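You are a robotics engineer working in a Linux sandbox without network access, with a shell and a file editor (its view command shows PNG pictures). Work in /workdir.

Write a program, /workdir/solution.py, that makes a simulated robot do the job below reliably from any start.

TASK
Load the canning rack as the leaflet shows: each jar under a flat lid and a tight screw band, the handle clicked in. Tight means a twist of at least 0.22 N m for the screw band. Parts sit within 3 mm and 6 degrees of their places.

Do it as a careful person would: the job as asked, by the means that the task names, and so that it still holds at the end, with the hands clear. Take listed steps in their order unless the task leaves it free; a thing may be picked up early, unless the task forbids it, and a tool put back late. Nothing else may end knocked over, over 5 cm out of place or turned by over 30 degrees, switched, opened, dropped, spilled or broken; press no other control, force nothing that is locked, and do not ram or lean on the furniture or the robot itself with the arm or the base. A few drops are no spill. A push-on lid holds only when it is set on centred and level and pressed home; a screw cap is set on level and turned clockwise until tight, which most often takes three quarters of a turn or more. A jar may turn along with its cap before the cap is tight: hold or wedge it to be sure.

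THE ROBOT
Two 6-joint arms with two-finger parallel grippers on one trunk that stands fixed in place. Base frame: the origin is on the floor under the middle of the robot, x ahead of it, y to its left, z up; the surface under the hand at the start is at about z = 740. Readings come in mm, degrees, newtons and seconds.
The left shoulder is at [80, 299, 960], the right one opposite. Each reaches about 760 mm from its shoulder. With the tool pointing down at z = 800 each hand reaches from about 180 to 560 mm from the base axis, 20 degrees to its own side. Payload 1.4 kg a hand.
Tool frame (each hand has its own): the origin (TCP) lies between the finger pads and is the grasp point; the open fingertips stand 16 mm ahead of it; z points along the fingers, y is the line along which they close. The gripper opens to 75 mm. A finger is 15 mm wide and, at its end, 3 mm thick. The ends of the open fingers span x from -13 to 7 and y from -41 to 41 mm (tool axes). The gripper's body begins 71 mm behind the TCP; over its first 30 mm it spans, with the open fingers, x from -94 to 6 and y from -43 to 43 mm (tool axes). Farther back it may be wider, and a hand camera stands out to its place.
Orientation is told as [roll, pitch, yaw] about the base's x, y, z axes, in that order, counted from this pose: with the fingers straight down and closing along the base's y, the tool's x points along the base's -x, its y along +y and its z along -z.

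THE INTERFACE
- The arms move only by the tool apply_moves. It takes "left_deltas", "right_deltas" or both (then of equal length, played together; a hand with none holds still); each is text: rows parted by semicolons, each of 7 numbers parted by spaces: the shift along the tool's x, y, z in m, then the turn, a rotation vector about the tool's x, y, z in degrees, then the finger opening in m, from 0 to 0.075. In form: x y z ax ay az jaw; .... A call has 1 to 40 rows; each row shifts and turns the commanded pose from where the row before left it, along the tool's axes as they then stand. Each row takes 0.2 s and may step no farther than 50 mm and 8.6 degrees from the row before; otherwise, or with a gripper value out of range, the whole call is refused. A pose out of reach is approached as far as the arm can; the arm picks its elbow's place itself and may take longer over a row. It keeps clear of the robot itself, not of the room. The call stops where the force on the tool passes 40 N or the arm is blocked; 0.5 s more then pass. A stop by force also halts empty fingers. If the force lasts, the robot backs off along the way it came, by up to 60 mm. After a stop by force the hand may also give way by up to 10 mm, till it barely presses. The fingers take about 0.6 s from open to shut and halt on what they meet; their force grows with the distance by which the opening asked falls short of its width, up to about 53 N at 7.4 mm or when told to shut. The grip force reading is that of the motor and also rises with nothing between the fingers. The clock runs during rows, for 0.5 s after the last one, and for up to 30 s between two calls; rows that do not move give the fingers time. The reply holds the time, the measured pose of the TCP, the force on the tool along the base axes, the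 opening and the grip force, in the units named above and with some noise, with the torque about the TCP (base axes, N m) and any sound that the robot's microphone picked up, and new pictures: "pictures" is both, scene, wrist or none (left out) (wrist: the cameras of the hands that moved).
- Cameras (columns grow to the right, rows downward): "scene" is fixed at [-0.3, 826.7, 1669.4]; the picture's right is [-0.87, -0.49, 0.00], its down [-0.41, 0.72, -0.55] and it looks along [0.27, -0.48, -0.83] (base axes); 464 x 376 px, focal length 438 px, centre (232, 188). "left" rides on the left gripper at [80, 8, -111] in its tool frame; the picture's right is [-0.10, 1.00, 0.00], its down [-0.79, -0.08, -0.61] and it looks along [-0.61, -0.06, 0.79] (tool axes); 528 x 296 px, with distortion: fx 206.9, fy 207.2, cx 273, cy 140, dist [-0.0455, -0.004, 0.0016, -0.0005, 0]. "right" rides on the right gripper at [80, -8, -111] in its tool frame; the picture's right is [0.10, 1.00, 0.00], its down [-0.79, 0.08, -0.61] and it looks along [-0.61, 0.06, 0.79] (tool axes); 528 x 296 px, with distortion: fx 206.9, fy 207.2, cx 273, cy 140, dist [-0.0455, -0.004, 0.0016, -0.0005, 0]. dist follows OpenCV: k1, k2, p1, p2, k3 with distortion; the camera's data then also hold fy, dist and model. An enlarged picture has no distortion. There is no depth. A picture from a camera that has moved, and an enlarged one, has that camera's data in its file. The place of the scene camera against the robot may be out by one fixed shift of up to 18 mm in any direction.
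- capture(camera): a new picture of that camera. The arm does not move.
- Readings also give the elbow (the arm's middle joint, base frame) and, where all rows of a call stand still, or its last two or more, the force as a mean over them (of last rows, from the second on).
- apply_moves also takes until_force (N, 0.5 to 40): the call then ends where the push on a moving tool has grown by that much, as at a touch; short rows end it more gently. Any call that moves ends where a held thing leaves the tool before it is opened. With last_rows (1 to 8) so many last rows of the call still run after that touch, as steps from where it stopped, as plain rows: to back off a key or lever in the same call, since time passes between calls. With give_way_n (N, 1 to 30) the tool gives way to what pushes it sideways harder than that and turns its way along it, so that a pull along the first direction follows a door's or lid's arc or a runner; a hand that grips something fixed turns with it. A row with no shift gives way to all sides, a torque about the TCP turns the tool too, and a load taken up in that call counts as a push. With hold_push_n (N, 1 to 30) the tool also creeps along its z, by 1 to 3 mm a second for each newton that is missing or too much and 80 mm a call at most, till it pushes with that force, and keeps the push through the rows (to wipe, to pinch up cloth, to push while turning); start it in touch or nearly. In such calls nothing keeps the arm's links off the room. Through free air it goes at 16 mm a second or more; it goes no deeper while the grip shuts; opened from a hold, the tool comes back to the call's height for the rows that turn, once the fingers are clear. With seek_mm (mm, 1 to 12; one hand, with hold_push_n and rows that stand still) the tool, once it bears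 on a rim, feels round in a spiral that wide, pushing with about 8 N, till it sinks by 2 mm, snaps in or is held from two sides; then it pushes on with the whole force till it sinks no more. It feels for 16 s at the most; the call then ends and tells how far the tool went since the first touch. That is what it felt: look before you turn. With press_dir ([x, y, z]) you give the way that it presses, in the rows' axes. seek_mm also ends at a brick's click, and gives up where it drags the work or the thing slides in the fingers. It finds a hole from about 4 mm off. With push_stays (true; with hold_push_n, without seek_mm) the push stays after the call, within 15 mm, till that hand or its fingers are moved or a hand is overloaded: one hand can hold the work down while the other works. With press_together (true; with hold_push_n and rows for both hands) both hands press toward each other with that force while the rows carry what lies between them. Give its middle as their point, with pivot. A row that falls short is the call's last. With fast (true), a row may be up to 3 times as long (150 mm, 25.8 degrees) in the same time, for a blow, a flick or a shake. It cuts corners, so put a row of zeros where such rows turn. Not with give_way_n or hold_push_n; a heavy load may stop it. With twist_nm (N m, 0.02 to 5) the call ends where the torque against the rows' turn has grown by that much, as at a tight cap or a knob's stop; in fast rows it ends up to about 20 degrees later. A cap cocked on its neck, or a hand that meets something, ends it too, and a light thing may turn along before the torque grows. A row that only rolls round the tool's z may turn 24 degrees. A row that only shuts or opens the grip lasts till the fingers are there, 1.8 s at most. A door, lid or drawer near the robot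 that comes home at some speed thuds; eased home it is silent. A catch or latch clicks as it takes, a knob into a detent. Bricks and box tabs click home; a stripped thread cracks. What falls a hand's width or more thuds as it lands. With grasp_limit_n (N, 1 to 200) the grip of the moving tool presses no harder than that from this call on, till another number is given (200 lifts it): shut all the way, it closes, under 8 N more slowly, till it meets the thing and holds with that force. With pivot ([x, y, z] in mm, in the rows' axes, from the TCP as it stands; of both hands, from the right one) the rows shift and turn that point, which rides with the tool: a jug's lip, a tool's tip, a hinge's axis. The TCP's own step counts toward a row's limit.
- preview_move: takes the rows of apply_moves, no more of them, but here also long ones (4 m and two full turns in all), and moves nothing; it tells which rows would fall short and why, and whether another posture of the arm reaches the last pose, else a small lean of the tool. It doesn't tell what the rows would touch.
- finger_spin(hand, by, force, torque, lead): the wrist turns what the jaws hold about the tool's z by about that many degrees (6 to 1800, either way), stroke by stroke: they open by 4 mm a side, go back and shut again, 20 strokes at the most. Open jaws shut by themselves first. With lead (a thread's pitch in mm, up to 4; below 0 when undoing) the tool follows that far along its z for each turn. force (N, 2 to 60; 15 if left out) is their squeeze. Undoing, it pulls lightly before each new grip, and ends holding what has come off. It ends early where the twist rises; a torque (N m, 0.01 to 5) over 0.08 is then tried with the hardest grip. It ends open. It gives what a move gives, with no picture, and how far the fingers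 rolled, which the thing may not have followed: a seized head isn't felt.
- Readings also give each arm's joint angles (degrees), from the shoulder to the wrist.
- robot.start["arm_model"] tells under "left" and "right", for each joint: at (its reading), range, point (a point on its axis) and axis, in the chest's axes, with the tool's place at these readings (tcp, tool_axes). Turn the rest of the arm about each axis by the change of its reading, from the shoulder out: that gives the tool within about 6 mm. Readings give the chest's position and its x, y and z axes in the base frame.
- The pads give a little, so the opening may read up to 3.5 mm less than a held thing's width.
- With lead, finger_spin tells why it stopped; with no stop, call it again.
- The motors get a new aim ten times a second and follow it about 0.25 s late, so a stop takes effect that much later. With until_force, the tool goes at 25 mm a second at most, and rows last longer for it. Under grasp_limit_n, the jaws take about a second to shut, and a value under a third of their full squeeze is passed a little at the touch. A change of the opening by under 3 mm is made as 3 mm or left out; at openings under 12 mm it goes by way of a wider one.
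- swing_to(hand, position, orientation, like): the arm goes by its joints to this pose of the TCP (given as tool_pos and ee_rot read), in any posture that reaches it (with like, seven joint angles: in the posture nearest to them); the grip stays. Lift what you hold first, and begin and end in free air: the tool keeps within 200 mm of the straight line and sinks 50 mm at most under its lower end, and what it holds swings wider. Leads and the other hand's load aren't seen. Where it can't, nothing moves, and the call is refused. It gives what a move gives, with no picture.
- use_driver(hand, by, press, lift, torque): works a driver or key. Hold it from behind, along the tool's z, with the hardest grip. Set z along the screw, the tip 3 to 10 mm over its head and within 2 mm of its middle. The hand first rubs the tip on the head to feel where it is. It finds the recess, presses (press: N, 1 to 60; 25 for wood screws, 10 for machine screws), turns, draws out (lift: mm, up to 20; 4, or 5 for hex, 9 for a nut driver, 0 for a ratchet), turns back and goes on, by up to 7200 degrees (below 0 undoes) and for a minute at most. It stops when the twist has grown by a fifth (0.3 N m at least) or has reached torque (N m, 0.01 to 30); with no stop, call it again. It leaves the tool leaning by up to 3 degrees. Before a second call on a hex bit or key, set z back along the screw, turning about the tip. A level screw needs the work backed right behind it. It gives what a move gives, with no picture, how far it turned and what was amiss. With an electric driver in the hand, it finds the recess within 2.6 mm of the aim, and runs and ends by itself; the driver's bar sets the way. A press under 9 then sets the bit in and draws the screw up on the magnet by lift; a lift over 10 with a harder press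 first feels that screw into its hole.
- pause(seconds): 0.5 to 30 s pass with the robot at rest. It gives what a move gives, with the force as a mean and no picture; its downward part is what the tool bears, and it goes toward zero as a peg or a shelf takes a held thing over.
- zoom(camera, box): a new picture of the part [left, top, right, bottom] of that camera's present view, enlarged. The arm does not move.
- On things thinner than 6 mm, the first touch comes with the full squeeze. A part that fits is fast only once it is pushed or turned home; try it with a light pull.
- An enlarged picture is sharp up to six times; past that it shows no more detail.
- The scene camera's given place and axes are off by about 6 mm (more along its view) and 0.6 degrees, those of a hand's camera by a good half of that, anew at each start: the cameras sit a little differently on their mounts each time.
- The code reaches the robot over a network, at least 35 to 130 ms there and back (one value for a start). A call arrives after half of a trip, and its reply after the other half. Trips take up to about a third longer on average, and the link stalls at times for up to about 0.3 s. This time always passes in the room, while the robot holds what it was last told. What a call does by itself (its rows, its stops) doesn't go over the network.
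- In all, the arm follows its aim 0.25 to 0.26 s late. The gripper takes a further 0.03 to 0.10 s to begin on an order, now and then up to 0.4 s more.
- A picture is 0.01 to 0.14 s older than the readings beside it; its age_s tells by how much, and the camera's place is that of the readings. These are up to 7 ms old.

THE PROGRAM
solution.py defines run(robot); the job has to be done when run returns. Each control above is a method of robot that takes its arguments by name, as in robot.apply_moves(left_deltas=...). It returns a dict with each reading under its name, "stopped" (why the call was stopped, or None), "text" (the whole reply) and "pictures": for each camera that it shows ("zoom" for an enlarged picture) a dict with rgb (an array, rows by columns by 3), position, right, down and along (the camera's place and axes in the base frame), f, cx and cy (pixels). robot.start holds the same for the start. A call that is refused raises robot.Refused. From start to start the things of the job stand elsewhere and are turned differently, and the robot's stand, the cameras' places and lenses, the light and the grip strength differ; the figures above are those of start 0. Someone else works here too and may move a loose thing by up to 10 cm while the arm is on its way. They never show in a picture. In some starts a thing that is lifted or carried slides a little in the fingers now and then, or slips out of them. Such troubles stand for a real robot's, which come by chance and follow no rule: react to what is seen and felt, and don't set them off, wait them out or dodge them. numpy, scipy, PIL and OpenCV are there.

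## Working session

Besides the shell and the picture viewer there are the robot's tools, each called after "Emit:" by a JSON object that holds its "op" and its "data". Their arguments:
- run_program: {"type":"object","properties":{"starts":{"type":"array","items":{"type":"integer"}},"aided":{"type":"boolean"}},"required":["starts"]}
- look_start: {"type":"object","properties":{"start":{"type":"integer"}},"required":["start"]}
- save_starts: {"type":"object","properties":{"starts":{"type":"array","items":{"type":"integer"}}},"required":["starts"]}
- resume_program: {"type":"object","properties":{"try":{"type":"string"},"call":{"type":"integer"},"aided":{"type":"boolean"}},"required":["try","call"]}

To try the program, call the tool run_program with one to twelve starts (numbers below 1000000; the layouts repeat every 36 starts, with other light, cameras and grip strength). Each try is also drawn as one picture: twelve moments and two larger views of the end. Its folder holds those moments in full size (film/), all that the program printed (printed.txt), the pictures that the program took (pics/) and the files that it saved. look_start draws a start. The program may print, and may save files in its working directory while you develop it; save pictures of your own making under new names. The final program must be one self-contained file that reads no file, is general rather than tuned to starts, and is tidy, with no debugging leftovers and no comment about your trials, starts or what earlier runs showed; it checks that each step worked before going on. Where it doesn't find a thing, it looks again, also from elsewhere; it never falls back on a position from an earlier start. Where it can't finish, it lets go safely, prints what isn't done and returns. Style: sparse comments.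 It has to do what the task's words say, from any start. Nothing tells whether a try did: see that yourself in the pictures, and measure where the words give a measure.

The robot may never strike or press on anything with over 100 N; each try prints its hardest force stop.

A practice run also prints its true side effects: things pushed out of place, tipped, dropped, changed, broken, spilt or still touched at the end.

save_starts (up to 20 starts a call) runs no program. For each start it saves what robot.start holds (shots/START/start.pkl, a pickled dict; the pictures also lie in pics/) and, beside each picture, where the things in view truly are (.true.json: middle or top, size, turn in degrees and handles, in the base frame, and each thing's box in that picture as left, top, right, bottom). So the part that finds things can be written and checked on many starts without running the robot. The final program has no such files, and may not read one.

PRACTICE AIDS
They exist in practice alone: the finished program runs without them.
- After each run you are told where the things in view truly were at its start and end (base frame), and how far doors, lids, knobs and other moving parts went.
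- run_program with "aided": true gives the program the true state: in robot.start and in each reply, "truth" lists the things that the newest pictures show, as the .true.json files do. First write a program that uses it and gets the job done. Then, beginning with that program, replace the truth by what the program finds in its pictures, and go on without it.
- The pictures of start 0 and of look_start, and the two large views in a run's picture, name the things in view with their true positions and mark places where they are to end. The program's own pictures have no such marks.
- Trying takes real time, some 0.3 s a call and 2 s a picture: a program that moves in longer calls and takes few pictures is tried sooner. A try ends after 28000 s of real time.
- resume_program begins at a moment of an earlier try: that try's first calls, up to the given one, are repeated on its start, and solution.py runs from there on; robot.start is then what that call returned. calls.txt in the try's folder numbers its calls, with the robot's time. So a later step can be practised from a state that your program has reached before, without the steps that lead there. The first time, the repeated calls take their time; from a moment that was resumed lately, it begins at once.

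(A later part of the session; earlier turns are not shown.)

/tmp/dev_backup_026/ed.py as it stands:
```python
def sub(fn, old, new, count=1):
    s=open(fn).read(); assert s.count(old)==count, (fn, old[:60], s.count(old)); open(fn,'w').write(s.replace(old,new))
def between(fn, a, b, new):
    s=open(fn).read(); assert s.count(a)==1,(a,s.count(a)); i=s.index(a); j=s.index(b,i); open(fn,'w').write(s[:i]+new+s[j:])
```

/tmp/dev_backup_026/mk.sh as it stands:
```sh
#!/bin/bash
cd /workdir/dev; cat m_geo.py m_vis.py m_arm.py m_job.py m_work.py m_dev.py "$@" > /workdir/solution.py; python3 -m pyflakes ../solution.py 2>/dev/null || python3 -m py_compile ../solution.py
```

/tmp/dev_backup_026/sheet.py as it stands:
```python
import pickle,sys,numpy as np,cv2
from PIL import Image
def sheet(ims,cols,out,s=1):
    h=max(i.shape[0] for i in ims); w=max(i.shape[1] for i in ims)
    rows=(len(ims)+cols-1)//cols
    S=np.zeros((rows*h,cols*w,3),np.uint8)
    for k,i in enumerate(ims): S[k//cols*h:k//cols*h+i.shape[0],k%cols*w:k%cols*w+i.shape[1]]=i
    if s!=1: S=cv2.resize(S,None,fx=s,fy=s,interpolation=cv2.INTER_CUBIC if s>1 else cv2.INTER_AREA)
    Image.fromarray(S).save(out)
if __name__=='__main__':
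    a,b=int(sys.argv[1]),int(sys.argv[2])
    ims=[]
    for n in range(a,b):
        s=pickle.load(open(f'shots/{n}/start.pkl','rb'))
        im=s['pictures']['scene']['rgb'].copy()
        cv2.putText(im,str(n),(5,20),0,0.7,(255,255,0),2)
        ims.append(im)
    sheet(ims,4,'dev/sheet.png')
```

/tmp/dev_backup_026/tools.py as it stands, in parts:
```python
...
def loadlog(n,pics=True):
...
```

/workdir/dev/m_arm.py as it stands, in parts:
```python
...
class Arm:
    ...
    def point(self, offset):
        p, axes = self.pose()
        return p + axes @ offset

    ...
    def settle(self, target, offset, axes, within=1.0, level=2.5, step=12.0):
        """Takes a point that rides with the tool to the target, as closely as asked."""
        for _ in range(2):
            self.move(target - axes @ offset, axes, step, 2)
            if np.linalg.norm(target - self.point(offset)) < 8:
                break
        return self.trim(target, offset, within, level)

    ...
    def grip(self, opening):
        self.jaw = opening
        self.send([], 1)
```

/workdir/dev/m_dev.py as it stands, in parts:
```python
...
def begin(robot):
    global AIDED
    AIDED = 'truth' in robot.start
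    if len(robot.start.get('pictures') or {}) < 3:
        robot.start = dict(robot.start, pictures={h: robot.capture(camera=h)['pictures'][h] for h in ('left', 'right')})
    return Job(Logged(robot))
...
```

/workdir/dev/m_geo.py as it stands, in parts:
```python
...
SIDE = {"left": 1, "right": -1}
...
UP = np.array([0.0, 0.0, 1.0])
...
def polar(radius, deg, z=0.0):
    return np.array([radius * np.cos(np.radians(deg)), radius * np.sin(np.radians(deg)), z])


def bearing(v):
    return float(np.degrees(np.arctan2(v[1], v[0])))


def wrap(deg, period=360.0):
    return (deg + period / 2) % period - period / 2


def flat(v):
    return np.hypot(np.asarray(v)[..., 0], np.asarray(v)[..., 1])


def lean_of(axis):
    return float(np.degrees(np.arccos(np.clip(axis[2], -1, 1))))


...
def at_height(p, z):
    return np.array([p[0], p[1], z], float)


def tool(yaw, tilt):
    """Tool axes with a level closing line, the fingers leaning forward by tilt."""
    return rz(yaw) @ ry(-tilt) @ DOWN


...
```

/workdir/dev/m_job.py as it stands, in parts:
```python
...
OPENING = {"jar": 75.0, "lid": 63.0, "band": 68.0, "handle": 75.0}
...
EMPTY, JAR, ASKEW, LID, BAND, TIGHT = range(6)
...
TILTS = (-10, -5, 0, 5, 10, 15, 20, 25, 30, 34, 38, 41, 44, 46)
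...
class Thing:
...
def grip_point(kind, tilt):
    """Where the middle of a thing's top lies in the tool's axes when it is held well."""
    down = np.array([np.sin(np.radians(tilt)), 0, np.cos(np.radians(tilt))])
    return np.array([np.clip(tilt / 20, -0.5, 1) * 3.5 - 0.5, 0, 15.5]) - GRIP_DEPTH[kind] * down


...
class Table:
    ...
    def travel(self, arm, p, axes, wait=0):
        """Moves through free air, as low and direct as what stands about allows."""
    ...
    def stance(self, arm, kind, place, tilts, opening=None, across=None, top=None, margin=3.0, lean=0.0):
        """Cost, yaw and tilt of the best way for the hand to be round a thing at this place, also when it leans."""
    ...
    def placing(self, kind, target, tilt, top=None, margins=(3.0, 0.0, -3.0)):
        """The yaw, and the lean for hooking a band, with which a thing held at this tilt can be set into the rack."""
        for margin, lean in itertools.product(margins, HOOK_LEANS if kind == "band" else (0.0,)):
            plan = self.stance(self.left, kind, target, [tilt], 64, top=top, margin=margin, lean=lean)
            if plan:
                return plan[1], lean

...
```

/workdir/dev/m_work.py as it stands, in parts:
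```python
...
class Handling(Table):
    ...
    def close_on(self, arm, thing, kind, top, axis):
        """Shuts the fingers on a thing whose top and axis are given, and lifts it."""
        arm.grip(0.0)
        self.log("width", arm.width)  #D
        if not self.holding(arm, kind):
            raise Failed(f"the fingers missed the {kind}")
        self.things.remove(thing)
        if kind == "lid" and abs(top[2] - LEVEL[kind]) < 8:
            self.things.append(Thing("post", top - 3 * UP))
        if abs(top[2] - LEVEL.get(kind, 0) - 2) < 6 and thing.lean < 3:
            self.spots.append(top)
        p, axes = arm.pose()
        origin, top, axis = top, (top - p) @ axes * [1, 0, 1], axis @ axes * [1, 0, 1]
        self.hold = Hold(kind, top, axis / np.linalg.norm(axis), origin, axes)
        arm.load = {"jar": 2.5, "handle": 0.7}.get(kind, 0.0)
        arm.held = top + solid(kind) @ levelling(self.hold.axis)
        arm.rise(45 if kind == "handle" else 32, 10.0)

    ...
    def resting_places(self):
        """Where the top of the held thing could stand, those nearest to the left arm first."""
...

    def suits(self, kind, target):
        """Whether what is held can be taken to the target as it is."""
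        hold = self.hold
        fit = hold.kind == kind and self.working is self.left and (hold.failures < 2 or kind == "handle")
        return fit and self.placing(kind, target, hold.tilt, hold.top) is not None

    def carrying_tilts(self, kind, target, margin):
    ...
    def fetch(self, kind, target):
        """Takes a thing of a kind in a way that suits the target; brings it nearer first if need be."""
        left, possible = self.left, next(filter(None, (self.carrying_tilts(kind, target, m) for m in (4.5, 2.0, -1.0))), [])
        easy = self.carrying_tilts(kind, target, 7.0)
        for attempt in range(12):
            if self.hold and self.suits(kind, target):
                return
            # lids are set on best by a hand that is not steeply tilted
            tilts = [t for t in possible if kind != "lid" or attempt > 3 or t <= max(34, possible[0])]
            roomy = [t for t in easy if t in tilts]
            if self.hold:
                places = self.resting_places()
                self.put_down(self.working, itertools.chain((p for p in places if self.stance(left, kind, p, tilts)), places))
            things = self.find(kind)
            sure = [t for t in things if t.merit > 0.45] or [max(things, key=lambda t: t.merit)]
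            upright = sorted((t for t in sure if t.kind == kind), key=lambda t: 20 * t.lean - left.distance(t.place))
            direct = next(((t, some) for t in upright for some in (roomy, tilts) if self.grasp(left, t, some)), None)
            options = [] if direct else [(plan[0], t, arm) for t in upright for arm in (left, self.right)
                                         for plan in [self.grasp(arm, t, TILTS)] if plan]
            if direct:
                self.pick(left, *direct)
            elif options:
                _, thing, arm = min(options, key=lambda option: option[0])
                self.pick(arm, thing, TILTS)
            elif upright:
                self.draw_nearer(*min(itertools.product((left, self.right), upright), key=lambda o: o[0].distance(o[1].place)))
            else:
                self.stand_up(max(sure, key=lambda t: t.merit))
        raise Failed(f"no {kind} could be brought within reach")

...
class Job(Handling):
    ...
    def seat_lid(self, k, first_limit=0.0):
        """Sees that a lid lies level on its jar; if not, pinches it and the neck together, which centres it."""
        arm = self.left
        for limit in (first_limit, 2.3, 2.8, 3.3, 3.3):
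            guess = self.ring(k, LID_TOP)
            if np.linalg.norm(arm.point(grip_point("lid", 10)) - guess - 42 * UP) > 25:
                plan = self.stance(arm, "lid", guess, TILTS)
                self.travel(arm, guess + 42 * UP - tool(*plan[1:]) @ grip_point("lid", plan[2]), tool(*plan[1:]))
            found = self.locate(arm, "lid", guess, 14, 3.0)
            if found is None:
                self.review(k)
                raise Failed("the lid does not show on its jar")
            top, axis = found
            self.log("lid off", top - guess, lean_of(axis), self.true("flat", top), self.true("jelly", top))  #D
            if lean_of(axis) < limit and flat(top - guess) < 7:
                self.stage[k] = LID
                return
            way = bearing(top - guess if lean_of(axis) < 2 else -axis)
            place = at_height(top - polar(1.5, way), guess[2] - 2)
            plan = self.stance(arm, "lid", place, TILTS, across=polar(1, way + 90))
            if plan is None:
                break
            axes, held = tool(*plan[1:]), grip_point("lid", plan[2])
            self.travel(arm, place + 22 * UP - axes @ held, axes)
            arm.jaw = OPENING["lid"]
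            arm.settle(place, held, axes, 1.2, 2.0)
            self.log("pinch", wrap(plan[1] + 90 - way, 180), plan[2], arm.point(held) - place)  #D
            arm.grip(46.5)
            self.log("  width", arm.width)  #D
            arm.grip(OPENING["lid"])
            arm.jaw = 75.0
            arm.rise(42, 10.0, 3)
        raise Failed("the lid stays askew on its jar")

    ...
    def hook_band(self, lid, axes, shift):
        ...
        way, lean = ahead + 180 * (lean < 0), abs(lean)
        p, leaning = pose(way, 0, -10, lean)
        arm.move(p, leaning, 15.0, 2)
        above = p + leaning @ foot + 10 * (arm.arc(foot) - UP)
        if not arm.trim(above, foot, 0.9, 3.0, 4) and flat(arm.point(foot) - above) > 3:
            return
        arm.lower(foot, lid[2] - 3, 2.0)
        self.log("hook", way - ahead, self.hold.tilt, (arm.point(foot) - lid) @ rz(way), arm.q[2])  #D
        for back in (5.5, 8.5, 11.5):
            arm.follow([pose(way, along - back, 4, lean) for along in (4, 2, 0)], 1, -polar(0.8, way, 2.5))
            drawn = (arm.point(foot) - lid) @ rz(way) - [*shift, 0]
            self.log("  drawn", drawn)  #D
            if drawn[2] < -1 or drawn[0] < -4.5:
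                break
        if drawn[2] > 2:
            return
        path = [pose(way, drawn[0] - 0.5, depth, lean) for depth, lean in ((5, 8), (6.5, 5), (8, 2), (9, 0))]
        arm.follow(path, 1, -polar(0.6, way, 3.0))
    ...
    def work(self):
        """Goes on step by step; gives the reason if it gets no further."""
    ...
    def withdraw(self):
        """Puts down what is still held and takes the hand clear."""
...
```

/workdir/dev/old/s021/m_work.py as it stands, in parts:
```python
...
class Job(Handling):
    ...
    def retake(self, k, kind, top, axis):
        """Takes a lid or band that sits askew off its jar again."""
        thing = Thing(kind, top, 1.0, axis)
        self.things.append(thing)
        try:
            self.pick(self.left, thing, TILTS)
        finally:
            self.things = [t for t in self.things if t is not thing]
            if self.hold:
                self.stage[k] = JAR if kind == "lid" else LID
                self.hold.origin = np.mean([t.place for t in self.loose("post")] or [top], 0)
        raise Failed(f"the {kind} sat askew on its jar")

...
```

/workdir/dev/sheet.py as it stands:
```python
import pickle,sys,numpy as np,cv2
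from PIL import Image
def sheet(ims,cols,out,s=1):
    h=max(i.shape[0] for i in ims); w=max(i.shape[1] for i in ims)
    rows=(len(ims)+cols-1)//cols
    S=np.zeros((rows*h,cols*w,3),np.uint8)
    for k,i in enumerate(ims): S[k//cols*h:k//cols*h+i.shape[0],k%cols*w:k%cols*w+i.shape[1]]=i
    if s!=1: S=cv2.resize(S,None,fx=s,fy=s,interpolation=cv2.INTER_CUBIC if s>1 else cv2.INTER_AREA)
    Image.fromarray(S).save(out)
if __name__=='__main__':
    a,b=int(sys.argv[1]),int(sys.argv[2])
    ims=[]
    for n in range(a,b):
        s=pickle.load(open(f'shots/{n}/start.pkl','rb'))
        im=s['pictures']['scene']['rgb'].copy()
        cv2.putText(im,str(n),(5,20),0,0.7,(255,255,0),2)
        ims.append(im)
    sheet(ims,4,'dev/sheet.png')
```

```bash
cd /workdir/dev; cat > e1.py <<'EOF'
from ed import *
W='m_work.py'
sub(W,'''        self.things.remove(thing)
        if kind == "lid" and abs''','''        self.things = [t for t in self.things if t is not thing]
        if kind == "lid" and abs''')
sub(W,'''    def suits(self, kind, target):
        """Whether what is held can be taken to the target as it is."""
        hold = self.hold
        fit = hold.kind == kind and self.working is self.left and (hold.failures < 2 or kind == "handle")
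        return fit and self.placing(kind, target, hold.tilt, hold.top) is not None
''','''    def suits(self, kind, target, tilts):
        """Whether what is held can go to the target as it is; a band held too steeply is better taken anew."""
        hold = self.hold
        if hold.kind != kind or self.working is not self.left or (hold.failures > 1 and kind != "handle"):
            return False
        steep = kind == "band" and hold.tilt > max(37, *tilts, 0)
        if steep and any(self.stance(self.left, kind, p, tilts) for p in self.resting_places()):
            return False
        return self.placing(kind, target, hold.tilt, hold.top) is not None
''')
sub(W,'''            if self.hold and self.suits(kind, target):
                return
            # lids are set on best by a hand that is not steeply tilted
            tilts = [t for t in possible if kind != "lid" or attempt > 3 or t <= max(34, possible[0])]
            roomy = [t for t in easy if t in tilts]
''','''            # lids and bands are set on best by a hand that is not steeply tilted
            tilts = [t for t in possible if kind in ("jar", "handle") or attempt > 3 or t <= max(34, possible[0])]
            roomy = [t for t in easy if t in tilts]
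            if self.hold and self.suits(kind, target, tilts):
                return
''')
sub(W,'''hold.tilt > max(37, *tilts, 0)''','''hold.tilt > max(tilts, default=0) + 3''')
sub(W,'''            way = bearing(top - guess if lean_of(axis) < 2 else -axis)
            place = at_height(top - polar(1.5, way), guess[2] - 2)
            plan = self.stance(arm, "lid", place, TILTS, across=polar(1, way + 90))
            if plan is None:
                break
            axes, held = tool(*plan[1:]), grip_point("lid", plan[2])
            self.travel(arm, place + 22 * UP - axes @ held, axes)
            arm.jaw = OPENING["lid"]
            arm.settle(place, held, axes, 1.2, 2.0)
            self.log("pinch", wrap(plan[1] + 90 - way, 180), plan[2], arm.point(held) - place)  #D
            arm.grip(46.5)
            self.log("  width", arm.width)  #D
            arm.grip(OPENING["lid"])
''','''            off = flat(top - guess)
            way, far = bearing(top - guess if lean_of(axis) < 2 or off > 9 else -axis), off > 14
            place = top if far else at_height(top - polar(max(1.5, off / 2 - 1), way), guess[2] - 2)
            opening = OPENING["lid"] + (0 if far else max(0, off - 5))
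            plan = self.stance(arm, "lid", place, TILTS, opening, polar(1, way if far else way + 90))
            if plan is None:
                break
            axes, held = tool(*plan[1:]), grip_point("lid", plan[2])
            self.travel(arm, place + 22 * UP - axes @ held, axes)
            arm.jaw = opening
            arm.settle(place, held, axes, 1.2, 2.0)
            self.log("pinch", wrap(plan[1] + 90 - way, 180), plan[2], arm.point(held) - place)  #D
            if far:
                self.close_on(arm, Thing("lid", top), "lid", top, axis)
                self.stage[k] = JAR
                return
            arm.grip(46.5)
            self.log("  width", arm.width)  #D
            arm.grip(OPENING["lid"])
''')
sub(W,'''"""Sees that a lid lies level on its jar; if not, pinches it and the neck together, which centres it."""''',
 '''"""Sees that a lid lies level on its jar; if not, pinches it against the neck, or takes it off if it has slid far."""''')
sub(W,'''        for back in (5.5, 8.5, 11.5):
''','''        if arm.point(foot)[2] > lid[2] + 2.8:
            return
        for back in (5.5, 8.5, 11.5):
''')
EOF
python3 e1.py; ./mk.sh; cat mock.py | head -60; ls drv* d_*.py 2>/dev/null | head -30
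```

```text
"""Kinematic stand-in for the robot with perfect eyes: catches logic and reach errors."""
import sys,os,json,glob,pickle,io,time
import numpy as np
os.makedirs('/tmp/mock',exist_ok=True); os.chdir('/tmp/mock')
exec(compile(open('/workdir/solution.py').read(),'/workdir/solution.py','exec'))
class W: pass
_sag=Arm.sag
Arm.sag=lambda self,q,force=(0,0,0),moment=(0,0,0): _sag(self,q,force if self.load==0.7 else (0,0,0))
def layout(s):
    T={}
    for f in glob.glob(f'/workdir/shots/{s}/pics/*.true.json'):
        d=json.load(open(f)); d=d if isinstance(d,list) else d.get('things',d)
        for t in d: T[t['name'],tuple(t['centre'])]=t
    rng=np.random.default_rng(s); W.things=[]
    for t in T.values():
        c=np.array(t['centre'],float)
        if 'rack' in t['name']: W.rack=np.r_[c[:2],t['yaw']%60]
        elif 'jelly' in t['name']: W.things.append(dict(kind='jar',top=c+(37*UP if t['tilt']<30 else [0,37,0]),axis=UP if t['tilt']<30 else np.array([0,1.,0])))
        elif 'lid' in t['name']: W.things.append(dict(kind='lid',top=c+2.3*UP,axis=UP))
        elif 'band' in t['name']: W.things.append(dict(kind='band',top=c+7*UP,axis=UP))
    if 'RACK' in os.environ: W.rack=np.array(os.environ['RACK'].split(','),float)
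    for t in W.things: t['top'][0]+=float(os.environ.get('DX',0))
    lids=np.mean([t['top'] for t in W.things if t['kind']=='lid'],0); jars=np.mean([t['top'] for t in W.things if t['kind']=='jar'],0)
    for kind,n,c,z,sp in (('band',3,lids+[210,0,0],764,(70,110,0)),('handle',1,jars+[130,-110,0],911,(40,30,0))):
        while n:
            p=at_height(c,z)+rng.uniform(-1,1,3)*sp
            if min(flat(p-t['top']) for t in W.things)>(60 if kind=='band' else 62-rng.random()*10): W.things.append(dict(kind=kind,top=p,axis=UP)); n-=1
class Robot:
    class Refused(Exception): pass
    def __init__(s,n):
        s.start=pickle.load(open(f'/workdir/shots/{n}/start.pkl','rb')); s.clock=0; s.calls=0; s.held=None
        s.arms={h:Arm(s,h) for h in SIDE}
        for a in s.arms.values(): a.tw=0
    def reply(s,**k):
        r=dict(stopped=None,text='',clock=s.clock,pictures={},**k)
        for h,a in s.arms.items():
            p,x=forward(a.side,a.q); r[h+'_tool_pos']=p; r[h+'_ee_rot']=Rotation.from_matrix(x@DOWN).as_euler('xyz',degrees=True)
            r[h+'_grip_width']=a.width; r[h+'_force']=np.zeros(3); r[h+'_torque']=np.array([0,0,.6*(abs(x[2,1])>.2)]); r[h+'_joint angles']=[0]*7
        if s.held and s.held[0]['kind']=='handle' and s.held[0]['top'][2]<925 and flat(s.held[0]['top'][:2]-W.rack[:2])<9: r['text']='heard: snap'
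        return r
    def swing_to(s,hand,position,orientation,like):
        s.arms[hand].command=np.array(position),Rotation.from_euler('xyz',orientation,degrees=True).as_matrix()@DOWN; return s.reply()
    def apply_moves(s,pictures,**k):
        h='left' if 'left_deltas' in k else 'right'; a=s.arms[h]; s.calls+=1; s.clock+=.6
        for row in k[h+'_deltas'].split(';'):
            v=np.array(row.split(),float); p,x=a.command; a.command=p+x@v[:3]*1000,x@rot(v[3:6]); s.clock+=.2
            assert np.linalg.norm(v[:3])<=.05 and np.linalg.norm(v[3:6])<=8.6
            load=(s.held is not None and s.held[0]['kind']=='jar')*2.5; a.load=load; c=inverse(a.side,*a.command)-a.sag(a.q); old=a.pose()[1]
            a.q=np.clip(a.q,c-a.drag(a.q,1)*1.1,c-a.drag(a.q,-1)*1.1); p,x=a.pose(); W.qs.append(np.r_[a.q,s.calls,a.side])
            if s.held and s.held[3]==h:
                t=s.held[0]
                if 'thread' in t: t['thread']+=max(0,-rotvec(x@old.T)[2]); t['top'][2]=BAND_TOP+max(0,5-t['thread']/100)
                else: t['top'],t['axis']=p+x@s.held[1],x@s.held[2]
            if v[6]==0 and a.width==0:
                tip=p+x@[0,0,15.5]
                for t in W.things:
                    if t['kind']=='band' and tip[2]<t['top'][2] and 12<flat(t['top']-tip)<25: d=(tip-t['top'])*[1,1,0]; t['top']+=d*(1-12/flat(d))
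            if v[6]==0 and a.width>60:
                near=[t for t in W.things if np.linalg.norm(t['top']-t['axis']*min(GRIP_DEPTH[t['kind']]-8,30)-p)<(32 if t["kind"]=="jar" else 22)]
                t=max(near,key=lambda t:t['top'][2]) if near else None
d_h.py
d_prev.py
```

```bash
cd /workdir/dev; cat mk.sh d_h.py d_prev.py | cut -c1-200; (timeout 560 python3 mock.py 1 5 13 20 2>&1 | tail -8)
```

```text
#!/bin/bash
cd /workdir/dev; cat m_geo.py m_vis.py m_arm.py m_job.py m_work.py m_dev.py "$@" > /workdir/solution.py; python3 -m pyflakes ../solution.py 2>/dev/null || python3 -m py_compile ../solution.py
def run(robot):
    job = begin(robot); arm = job.left
    job.left.resync(); job.right.resync(); job.calibrate_left()
    job.search(JAR_VIEWS[:4], ("jar", "handle"), lambda: False)
    job.fetch("handle", job.socket() + 170 * UP)
    def tr():
        arm.picture()
        return [(t['name'][:8], t['centre'], t['yaw'], t['tilt']) for t in arm.robot.truth if 'handle' in t['name'] or 'rack' in t['name']]
    hold, tip, level = job.hold, job.hold.foot, None
    yaw = job.placing("handle", job.socket() + 170 * UP, hold.tilt, hold.top)[0]
    hole, axes = job.find_socket(yaw), tool(yaw, hold.tilt)
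    job.travel(arm, hole + 28 * UP - axes @ tip, axes)
    def rod():
        view = arm.look(arm.point(tip) + circle(18, -8), arm.point(tip) + circle(18, 98))
        seen, share = measure_rod(view, arm.point(tip), arm.pose()[1] @ hold.axis)
        job.log("rod", hold.tilt, (seen - arm.point(tip)) @ rz(yaw), share)
        return (seen - arm.point(tip)) @ rz(yaw)
    s = rod(); job.log(tr())
    for k in range(12):
        spot = hole + rz(yaw) @ [(0, -2, 2)[k % 3], (6 - s[1]) if k % 2 else (-6 - s[1]), 0] + (level or 0) * UP
        off = arm.land(spot, tip, axes, 5.0 if level else 10.0, 0.5, 2.5) + spot - hole
        a = tr()
        arm.wiggle(1.5, 7.0)
        job.log("land", off @ rz(yaw), (arm.point(tip) - hole) @ rz(yaw), rotvec(arm.pose()[1] @ axes.T) @ rz(yaw), a[-1], tr())
        level = level or off[2]
        if k % 3 == 2: rod()
    arm.rise(40)
    guarded(job, job.load_handle); job.log(tr())


def run(robot):
    out=open('prev.txt','w',buffering=1)
    job=begin(robot); arm=job.left; arm.resync(); job.right.resync(); job.park(job.right)
    arm.follow(arm.line(arm.pose(),(np.array([330.,60,960]),tool(-45,5))),2); arm.anchor()
    p0,a0=arm.command
    def ask(poses,jaw):
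        p,a=p0,a0; rows=[]
        for g,b in poses:
            rows.append(' '.join('%.6f'%v for v in (*(a.T@(g-p)/1000),*rotvec(a.T@b),jaw))); p,a=g,b
        try: return robot.preview_move(left_deltas=';'.join(rows))['text']
        except robot.Refused as e: return 'REFUSED '+str(e)
    for y,z in ((30,765),(30,785),(-100,785),(30,810),(450,785),(560,785)):
        for tilt in (-10,0,5,10,20,30):
            for yaw in (-90,-75,-60,-45,-30,-15,0,15,30) if y<300 else (-30,0,30,60,90):
                a=tool(yaw,tilt)
                t=ask([(np.array([330.,y,z]),a),(np.array([130.,y,z]),a)],0.063)
                out.write(f'{y} {z} {tilt} {yaw} | '+t.replace('\n',' | ')[:420]+'\n')
1 clock 1008 calls 513 cpu 14 in rack [6, 6, 6, 1] elbow [ 44.  29. 129. -17.  90.  -0. 441.  -1.] 42.0
5 clock 935 calls 481 cpu 10 in rack [6, 6, 6, 1] elbow [-28.  10. 134.  25.  90.  -0.  72.   1.] 42.0
13 clock 943 calls 474 cpu 10 in rack [6, 6, 6, 1] elbow [ 24.  -7. 144.  31. 101.  46. 419.   1.] 42.0
20 clock 921 calls 472 cpu 10 in rack [6, 6, 6, 1] elbow [ 14.  14. 133.   7.  90.   0.  59.   1.] 42.0
```

```bash
cd /workdir/dev; cat > mkres.py <<'EOF'
import pickle,sys,base64,zlib
run,s,n=map(int,sys.argv[1:4])
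f=open('/workdir/runs/%03d_start%d/states.pkl'%(run,s),'rb')
while True:
    try: m,x=pickle.load(f)
    except EOFError: break
    if m<=n: st,at=x,m
print('state at',at,st['job']['stage'])
open('d_res.py','w').write('''

def run(robot):
    import base64, zlib
    job = begin(robot); keep = {h: {k: getattr(getattr(job, h), k) for k in ("q", "read", "width")} for h in SIDE}
    job.restore(pickle.loads(zlib.decompress(base64.b64decode(%r))))
    reason = job.work(); job.withdraw(); job.log("end", job.stage, job.handle_in); print(reason)
''' % base64.b64encode(zlib.compress(pickle.dumps(st))))
EOF
python3 mkres.py 39 73 436; ./mk.sh d_res.py; sed -n 434,438p ../runs/039_start73/calls.txt
```

```text
state at 436 [2, 3, 3, 3, 3, 3]
434 573.8 s apply_moves
435 574.6 s apply_moves
436 576.2 s apply_moves
437 577.4 s apply_moves
438 578.2 s swing_to
```

Emit:
{"op": "resume_program", "data": {"try": "039_start73", "call": 436, "aided": true}}

```text
start 73: the program ran to its end; ended at 1412 s after 570 calls; force stops 0; side effects: none; picture: runs/040_start73/film.png
truly, at the start (base frame, mm): canning rack middle [455.0, 254.0, 759.0], turned -99.0 degrees; filled jelly jar middle [301.0, 676.0, 787.0], turned 50.0 degrees; flat jar lid middle [318.0, 30.0, 770.0], turned -180.0 degrees; filled jelly jar middle [340.0, 550.0, 787.0], turned -130.0 degrees; flat jar lid middle [318.0, -60.0, 770.0], turned -180.0 degrees; filled jelly jar middle [340.0, 460.0, 787.0], turned -80.0 degrees; flat jar lid middle [318.0, -150.0, 770.0], turned -180.0 degrees; filled jelly jar middle [483.0, 743.0, 767.0], turned 178.0 degrees; flat jar lid middle [402.0, 30.0, 770.0], turned 180.0 degrees; filled jelly jar middle [430.0, 602.0, 787.0], turned 75.0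 degrees; flat jar lid middle [402.0, -60.0, 770.0], turned 180.0 degrees; filled jelly jar middle [440.0, 460.0, 787.0], turned 70.0 degrees; flat jar lid middle [402.0, -150.0, 770.0], turned 180.0 degrees; screw band middle [609.0, 38.0, 757.0], turned 146.0 degrees; screw band middle [500.0, 51.0, 757.0], turned -27.0 degrees; screw band middle [488.0, -166.0, 757.0], turned -33.0 degrees
truly, at the end (base frame, mm): canning rack middle [454.0, 254.0, 759.0], turned -99.0 degrees; filled jelly jar middle [522.0, 200.0, 784.0], turned 95.0 degrees; flat jar lid middle [376.0, 225.0, 821.0], turned -26.0 degrees; filled jelly jar middle [442.0, 171.0, 784.0], turned -79.0 degrees; flat jar lid middle [442.0, 171.0, 821.0], turned -35.0 degrees; filled jelly jar middle [386.0, 308.0, 784.0], turned 14.0 degrees; flat jar lid middle [522.0, 200.0, 821.0], turned -17.0 degrees; filled jelly jar middle [376.0, 225.0, 784.0], turned 157.0 degrees; flat jar lid middle [386.0, 308.0, 821.0], turned -18.0 degrees; filled jelly jar middle [534.0, 283.0, 784.0], turned 135.0 degrees; flat jar lid middle [468.0, 339.0, 821.0], turned -8.0 degrees; filled jelly jar middle [468.0, 339.0, 784.0], turned 171.0 degrees; flat jar lid middle [534.0, 283.0, 821.0], turned -33.0 degrees; screw band middle [376.0, 225.0, 818.0], turned -100.0 degrees; screw band middle [534.0, 283.0, 818.0], turned 93.0 degrees; screw band middle [522.0, 200.0, 818.0], turned 33.0 degrees
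None
```

```bash
cd /workdir; grep -v travel runs/040_start73/notes.txt | grep "lid off\|pinch\|pick\|put down\|TROUBLE\|hook\|depth\|==\|end\|lid at\|land" | cut -c1-110 | head -70; python3 - <<'EOF'
import sys; sys.path.insert(0,'/workdir/dev')
from tools import *
L=loadlog((40,73)); print(L[-1][3]['wall']-L[0][3]['wall'], L[-1][3]['cpu'])
EOF
```

```text
0 576s == 0 (2 3 3 3 3 3)
3 578s lid off [-21.6 1.7 1.0] 1.48 (513 286 823 -130 0) (533 284 784 34 0)
7 583s pinch -87.37 10 [-0.15 0.68 -0.94]
9 586s == 0 (1 3 3 3 3 3)
15 591s lid at 7.94 [0.15 -0.10 0.06] 52.53
18 594s lid off [-0.3 2.1 -1.2] 0.26 (533 284 821 -130 0) (533 284 784 34 0)
18 594s == 0 (3 3 3 3 3 3)
21 598s pick left band [501.3 48.9 764.6] (10.00 -29.11 20)
33 615s hook 0.00 19.49 [-0.6 0.2 -1.5] 48.05
37 618s   depth 4.70 3.85 (jar (532 284 785 35 3) band (530 285 824 0 3) rel -35.00 rack (455 254 759 -99 0))
40 621s == 0 (4 3 3 3 3 3)
102 709s == 5 (5 3 3 3 3 3)
105 714s pick left band [362.1 -22.0 764.7] (0.00 -46.92 10)
120 734s hook 0.00 9.76 [0.3 0.1 -2.1] 55.99
125 738s   depth 5.81 1.02 (jar (521 202 784 -21 1) band (521 203 823 -76 1) rel -55.00 rack (455 254 759 -99 
128 742s == 5 (5 3 3 3 3 4)
178 824s == 1 (5 3 3 3 3 5)
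183 832s pick right band [571.5 -60.3 765.4] (19.03 25.22 25)
191 846s put down band [359.9 -17.5 764.0] [-0.8 0.6 1.8]
199 859s pick left band [358.1 -20.8 764.4] (0.00 -46.67 10)
213 878s hook 0.00 9.84 [0.2 -0.5 -3.2] 61.51
217 881s   depth 6.14 2.44 (jar (466 338 785 51 2) band (536 283 818 92 0) rel 41.00 rack (455 254 759 -99 0))
220 885s == 1 (5 4 3 3 3 5)
269 964s == 4 (5 5 3 3 3 5)
274 972s pick right band [652.5 -188.6 755.1] (24.00 10.98 34)
282 986s put down band [501.3 48.9 764.0] [0.40 0.56 1.05]
290 1000s pick left band [502.7 47.9 764.2] (10.00 -29.56 20)
303 1016s hook 0.00 19.42 [-0.5 0.4 -2.6] 81.96
307 1019s   depth 5.71 3.29 (jar (439 171 785 171 3) band (523 200 818 33 0) rel -138.00 rack (455 254 759 -99
310 1023s == 4 (5 5 3 3 4 5)
365 1107s == 2 (5 5 3 3 5 5)
370 1117s pick right band [651.6 -66.3 754.4] (32.23 21.69 41)
380 1133s put down band [359.9 -17.5 764.0] [-0.74 -0.25 -0.00]
388 1147s pick left band [360.1 -18.7 764.3] (0.00 -46.73 10)
398 1161s hook 0.00 9.10 [-0.4 -0.3 -3.1] 93.83
402 1164s   depth 6.08 3.09 (jar (387 307 785 -108 3) band (535 283 818 93 0) rel -159.00 rack (455 254 759 -9
405 1168s == 2 (5 5 4 3 5 5)
453 1244s == 3 (5 5 5 3 5 5)
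456 1248s pick left band [610.8 36.3 766.1] (36.31 -10.22 44)
465 1263s put down band [359.9 -17.5 764.0] [0.87 -1.28 1.34]
471 1268s pick left band [361.1 -18.8 764.0] (0.00 -46.67 10)
481 1283s hook 0.00 9.44 [-1.4 -1.3 -3.2] 94.67
485 1286s   depth 6.45 3.34 (jar (373 225 785 32 2) band (372 225 824 142 2) rel 110.00 rack (455 254 759 -99 
488 1289s == 3 (5 5 5 4 5 5)
531 1363s == 0 (5 5 5 5 5 5)
534 1367s pick left handle [561.0 460.5 910.8] (20.00 17.71 30)
554 1392s land [0.00 0.00 0.00] [0.95 -1.13 -0.40] 0.21
559 1399s land [0.00 0.00 0.00] [-0.9 -0.5 -5.0] -18.69
568 1412s end (5 5 5 5 5 5) True
2050.0265924930573 14.076682073
```

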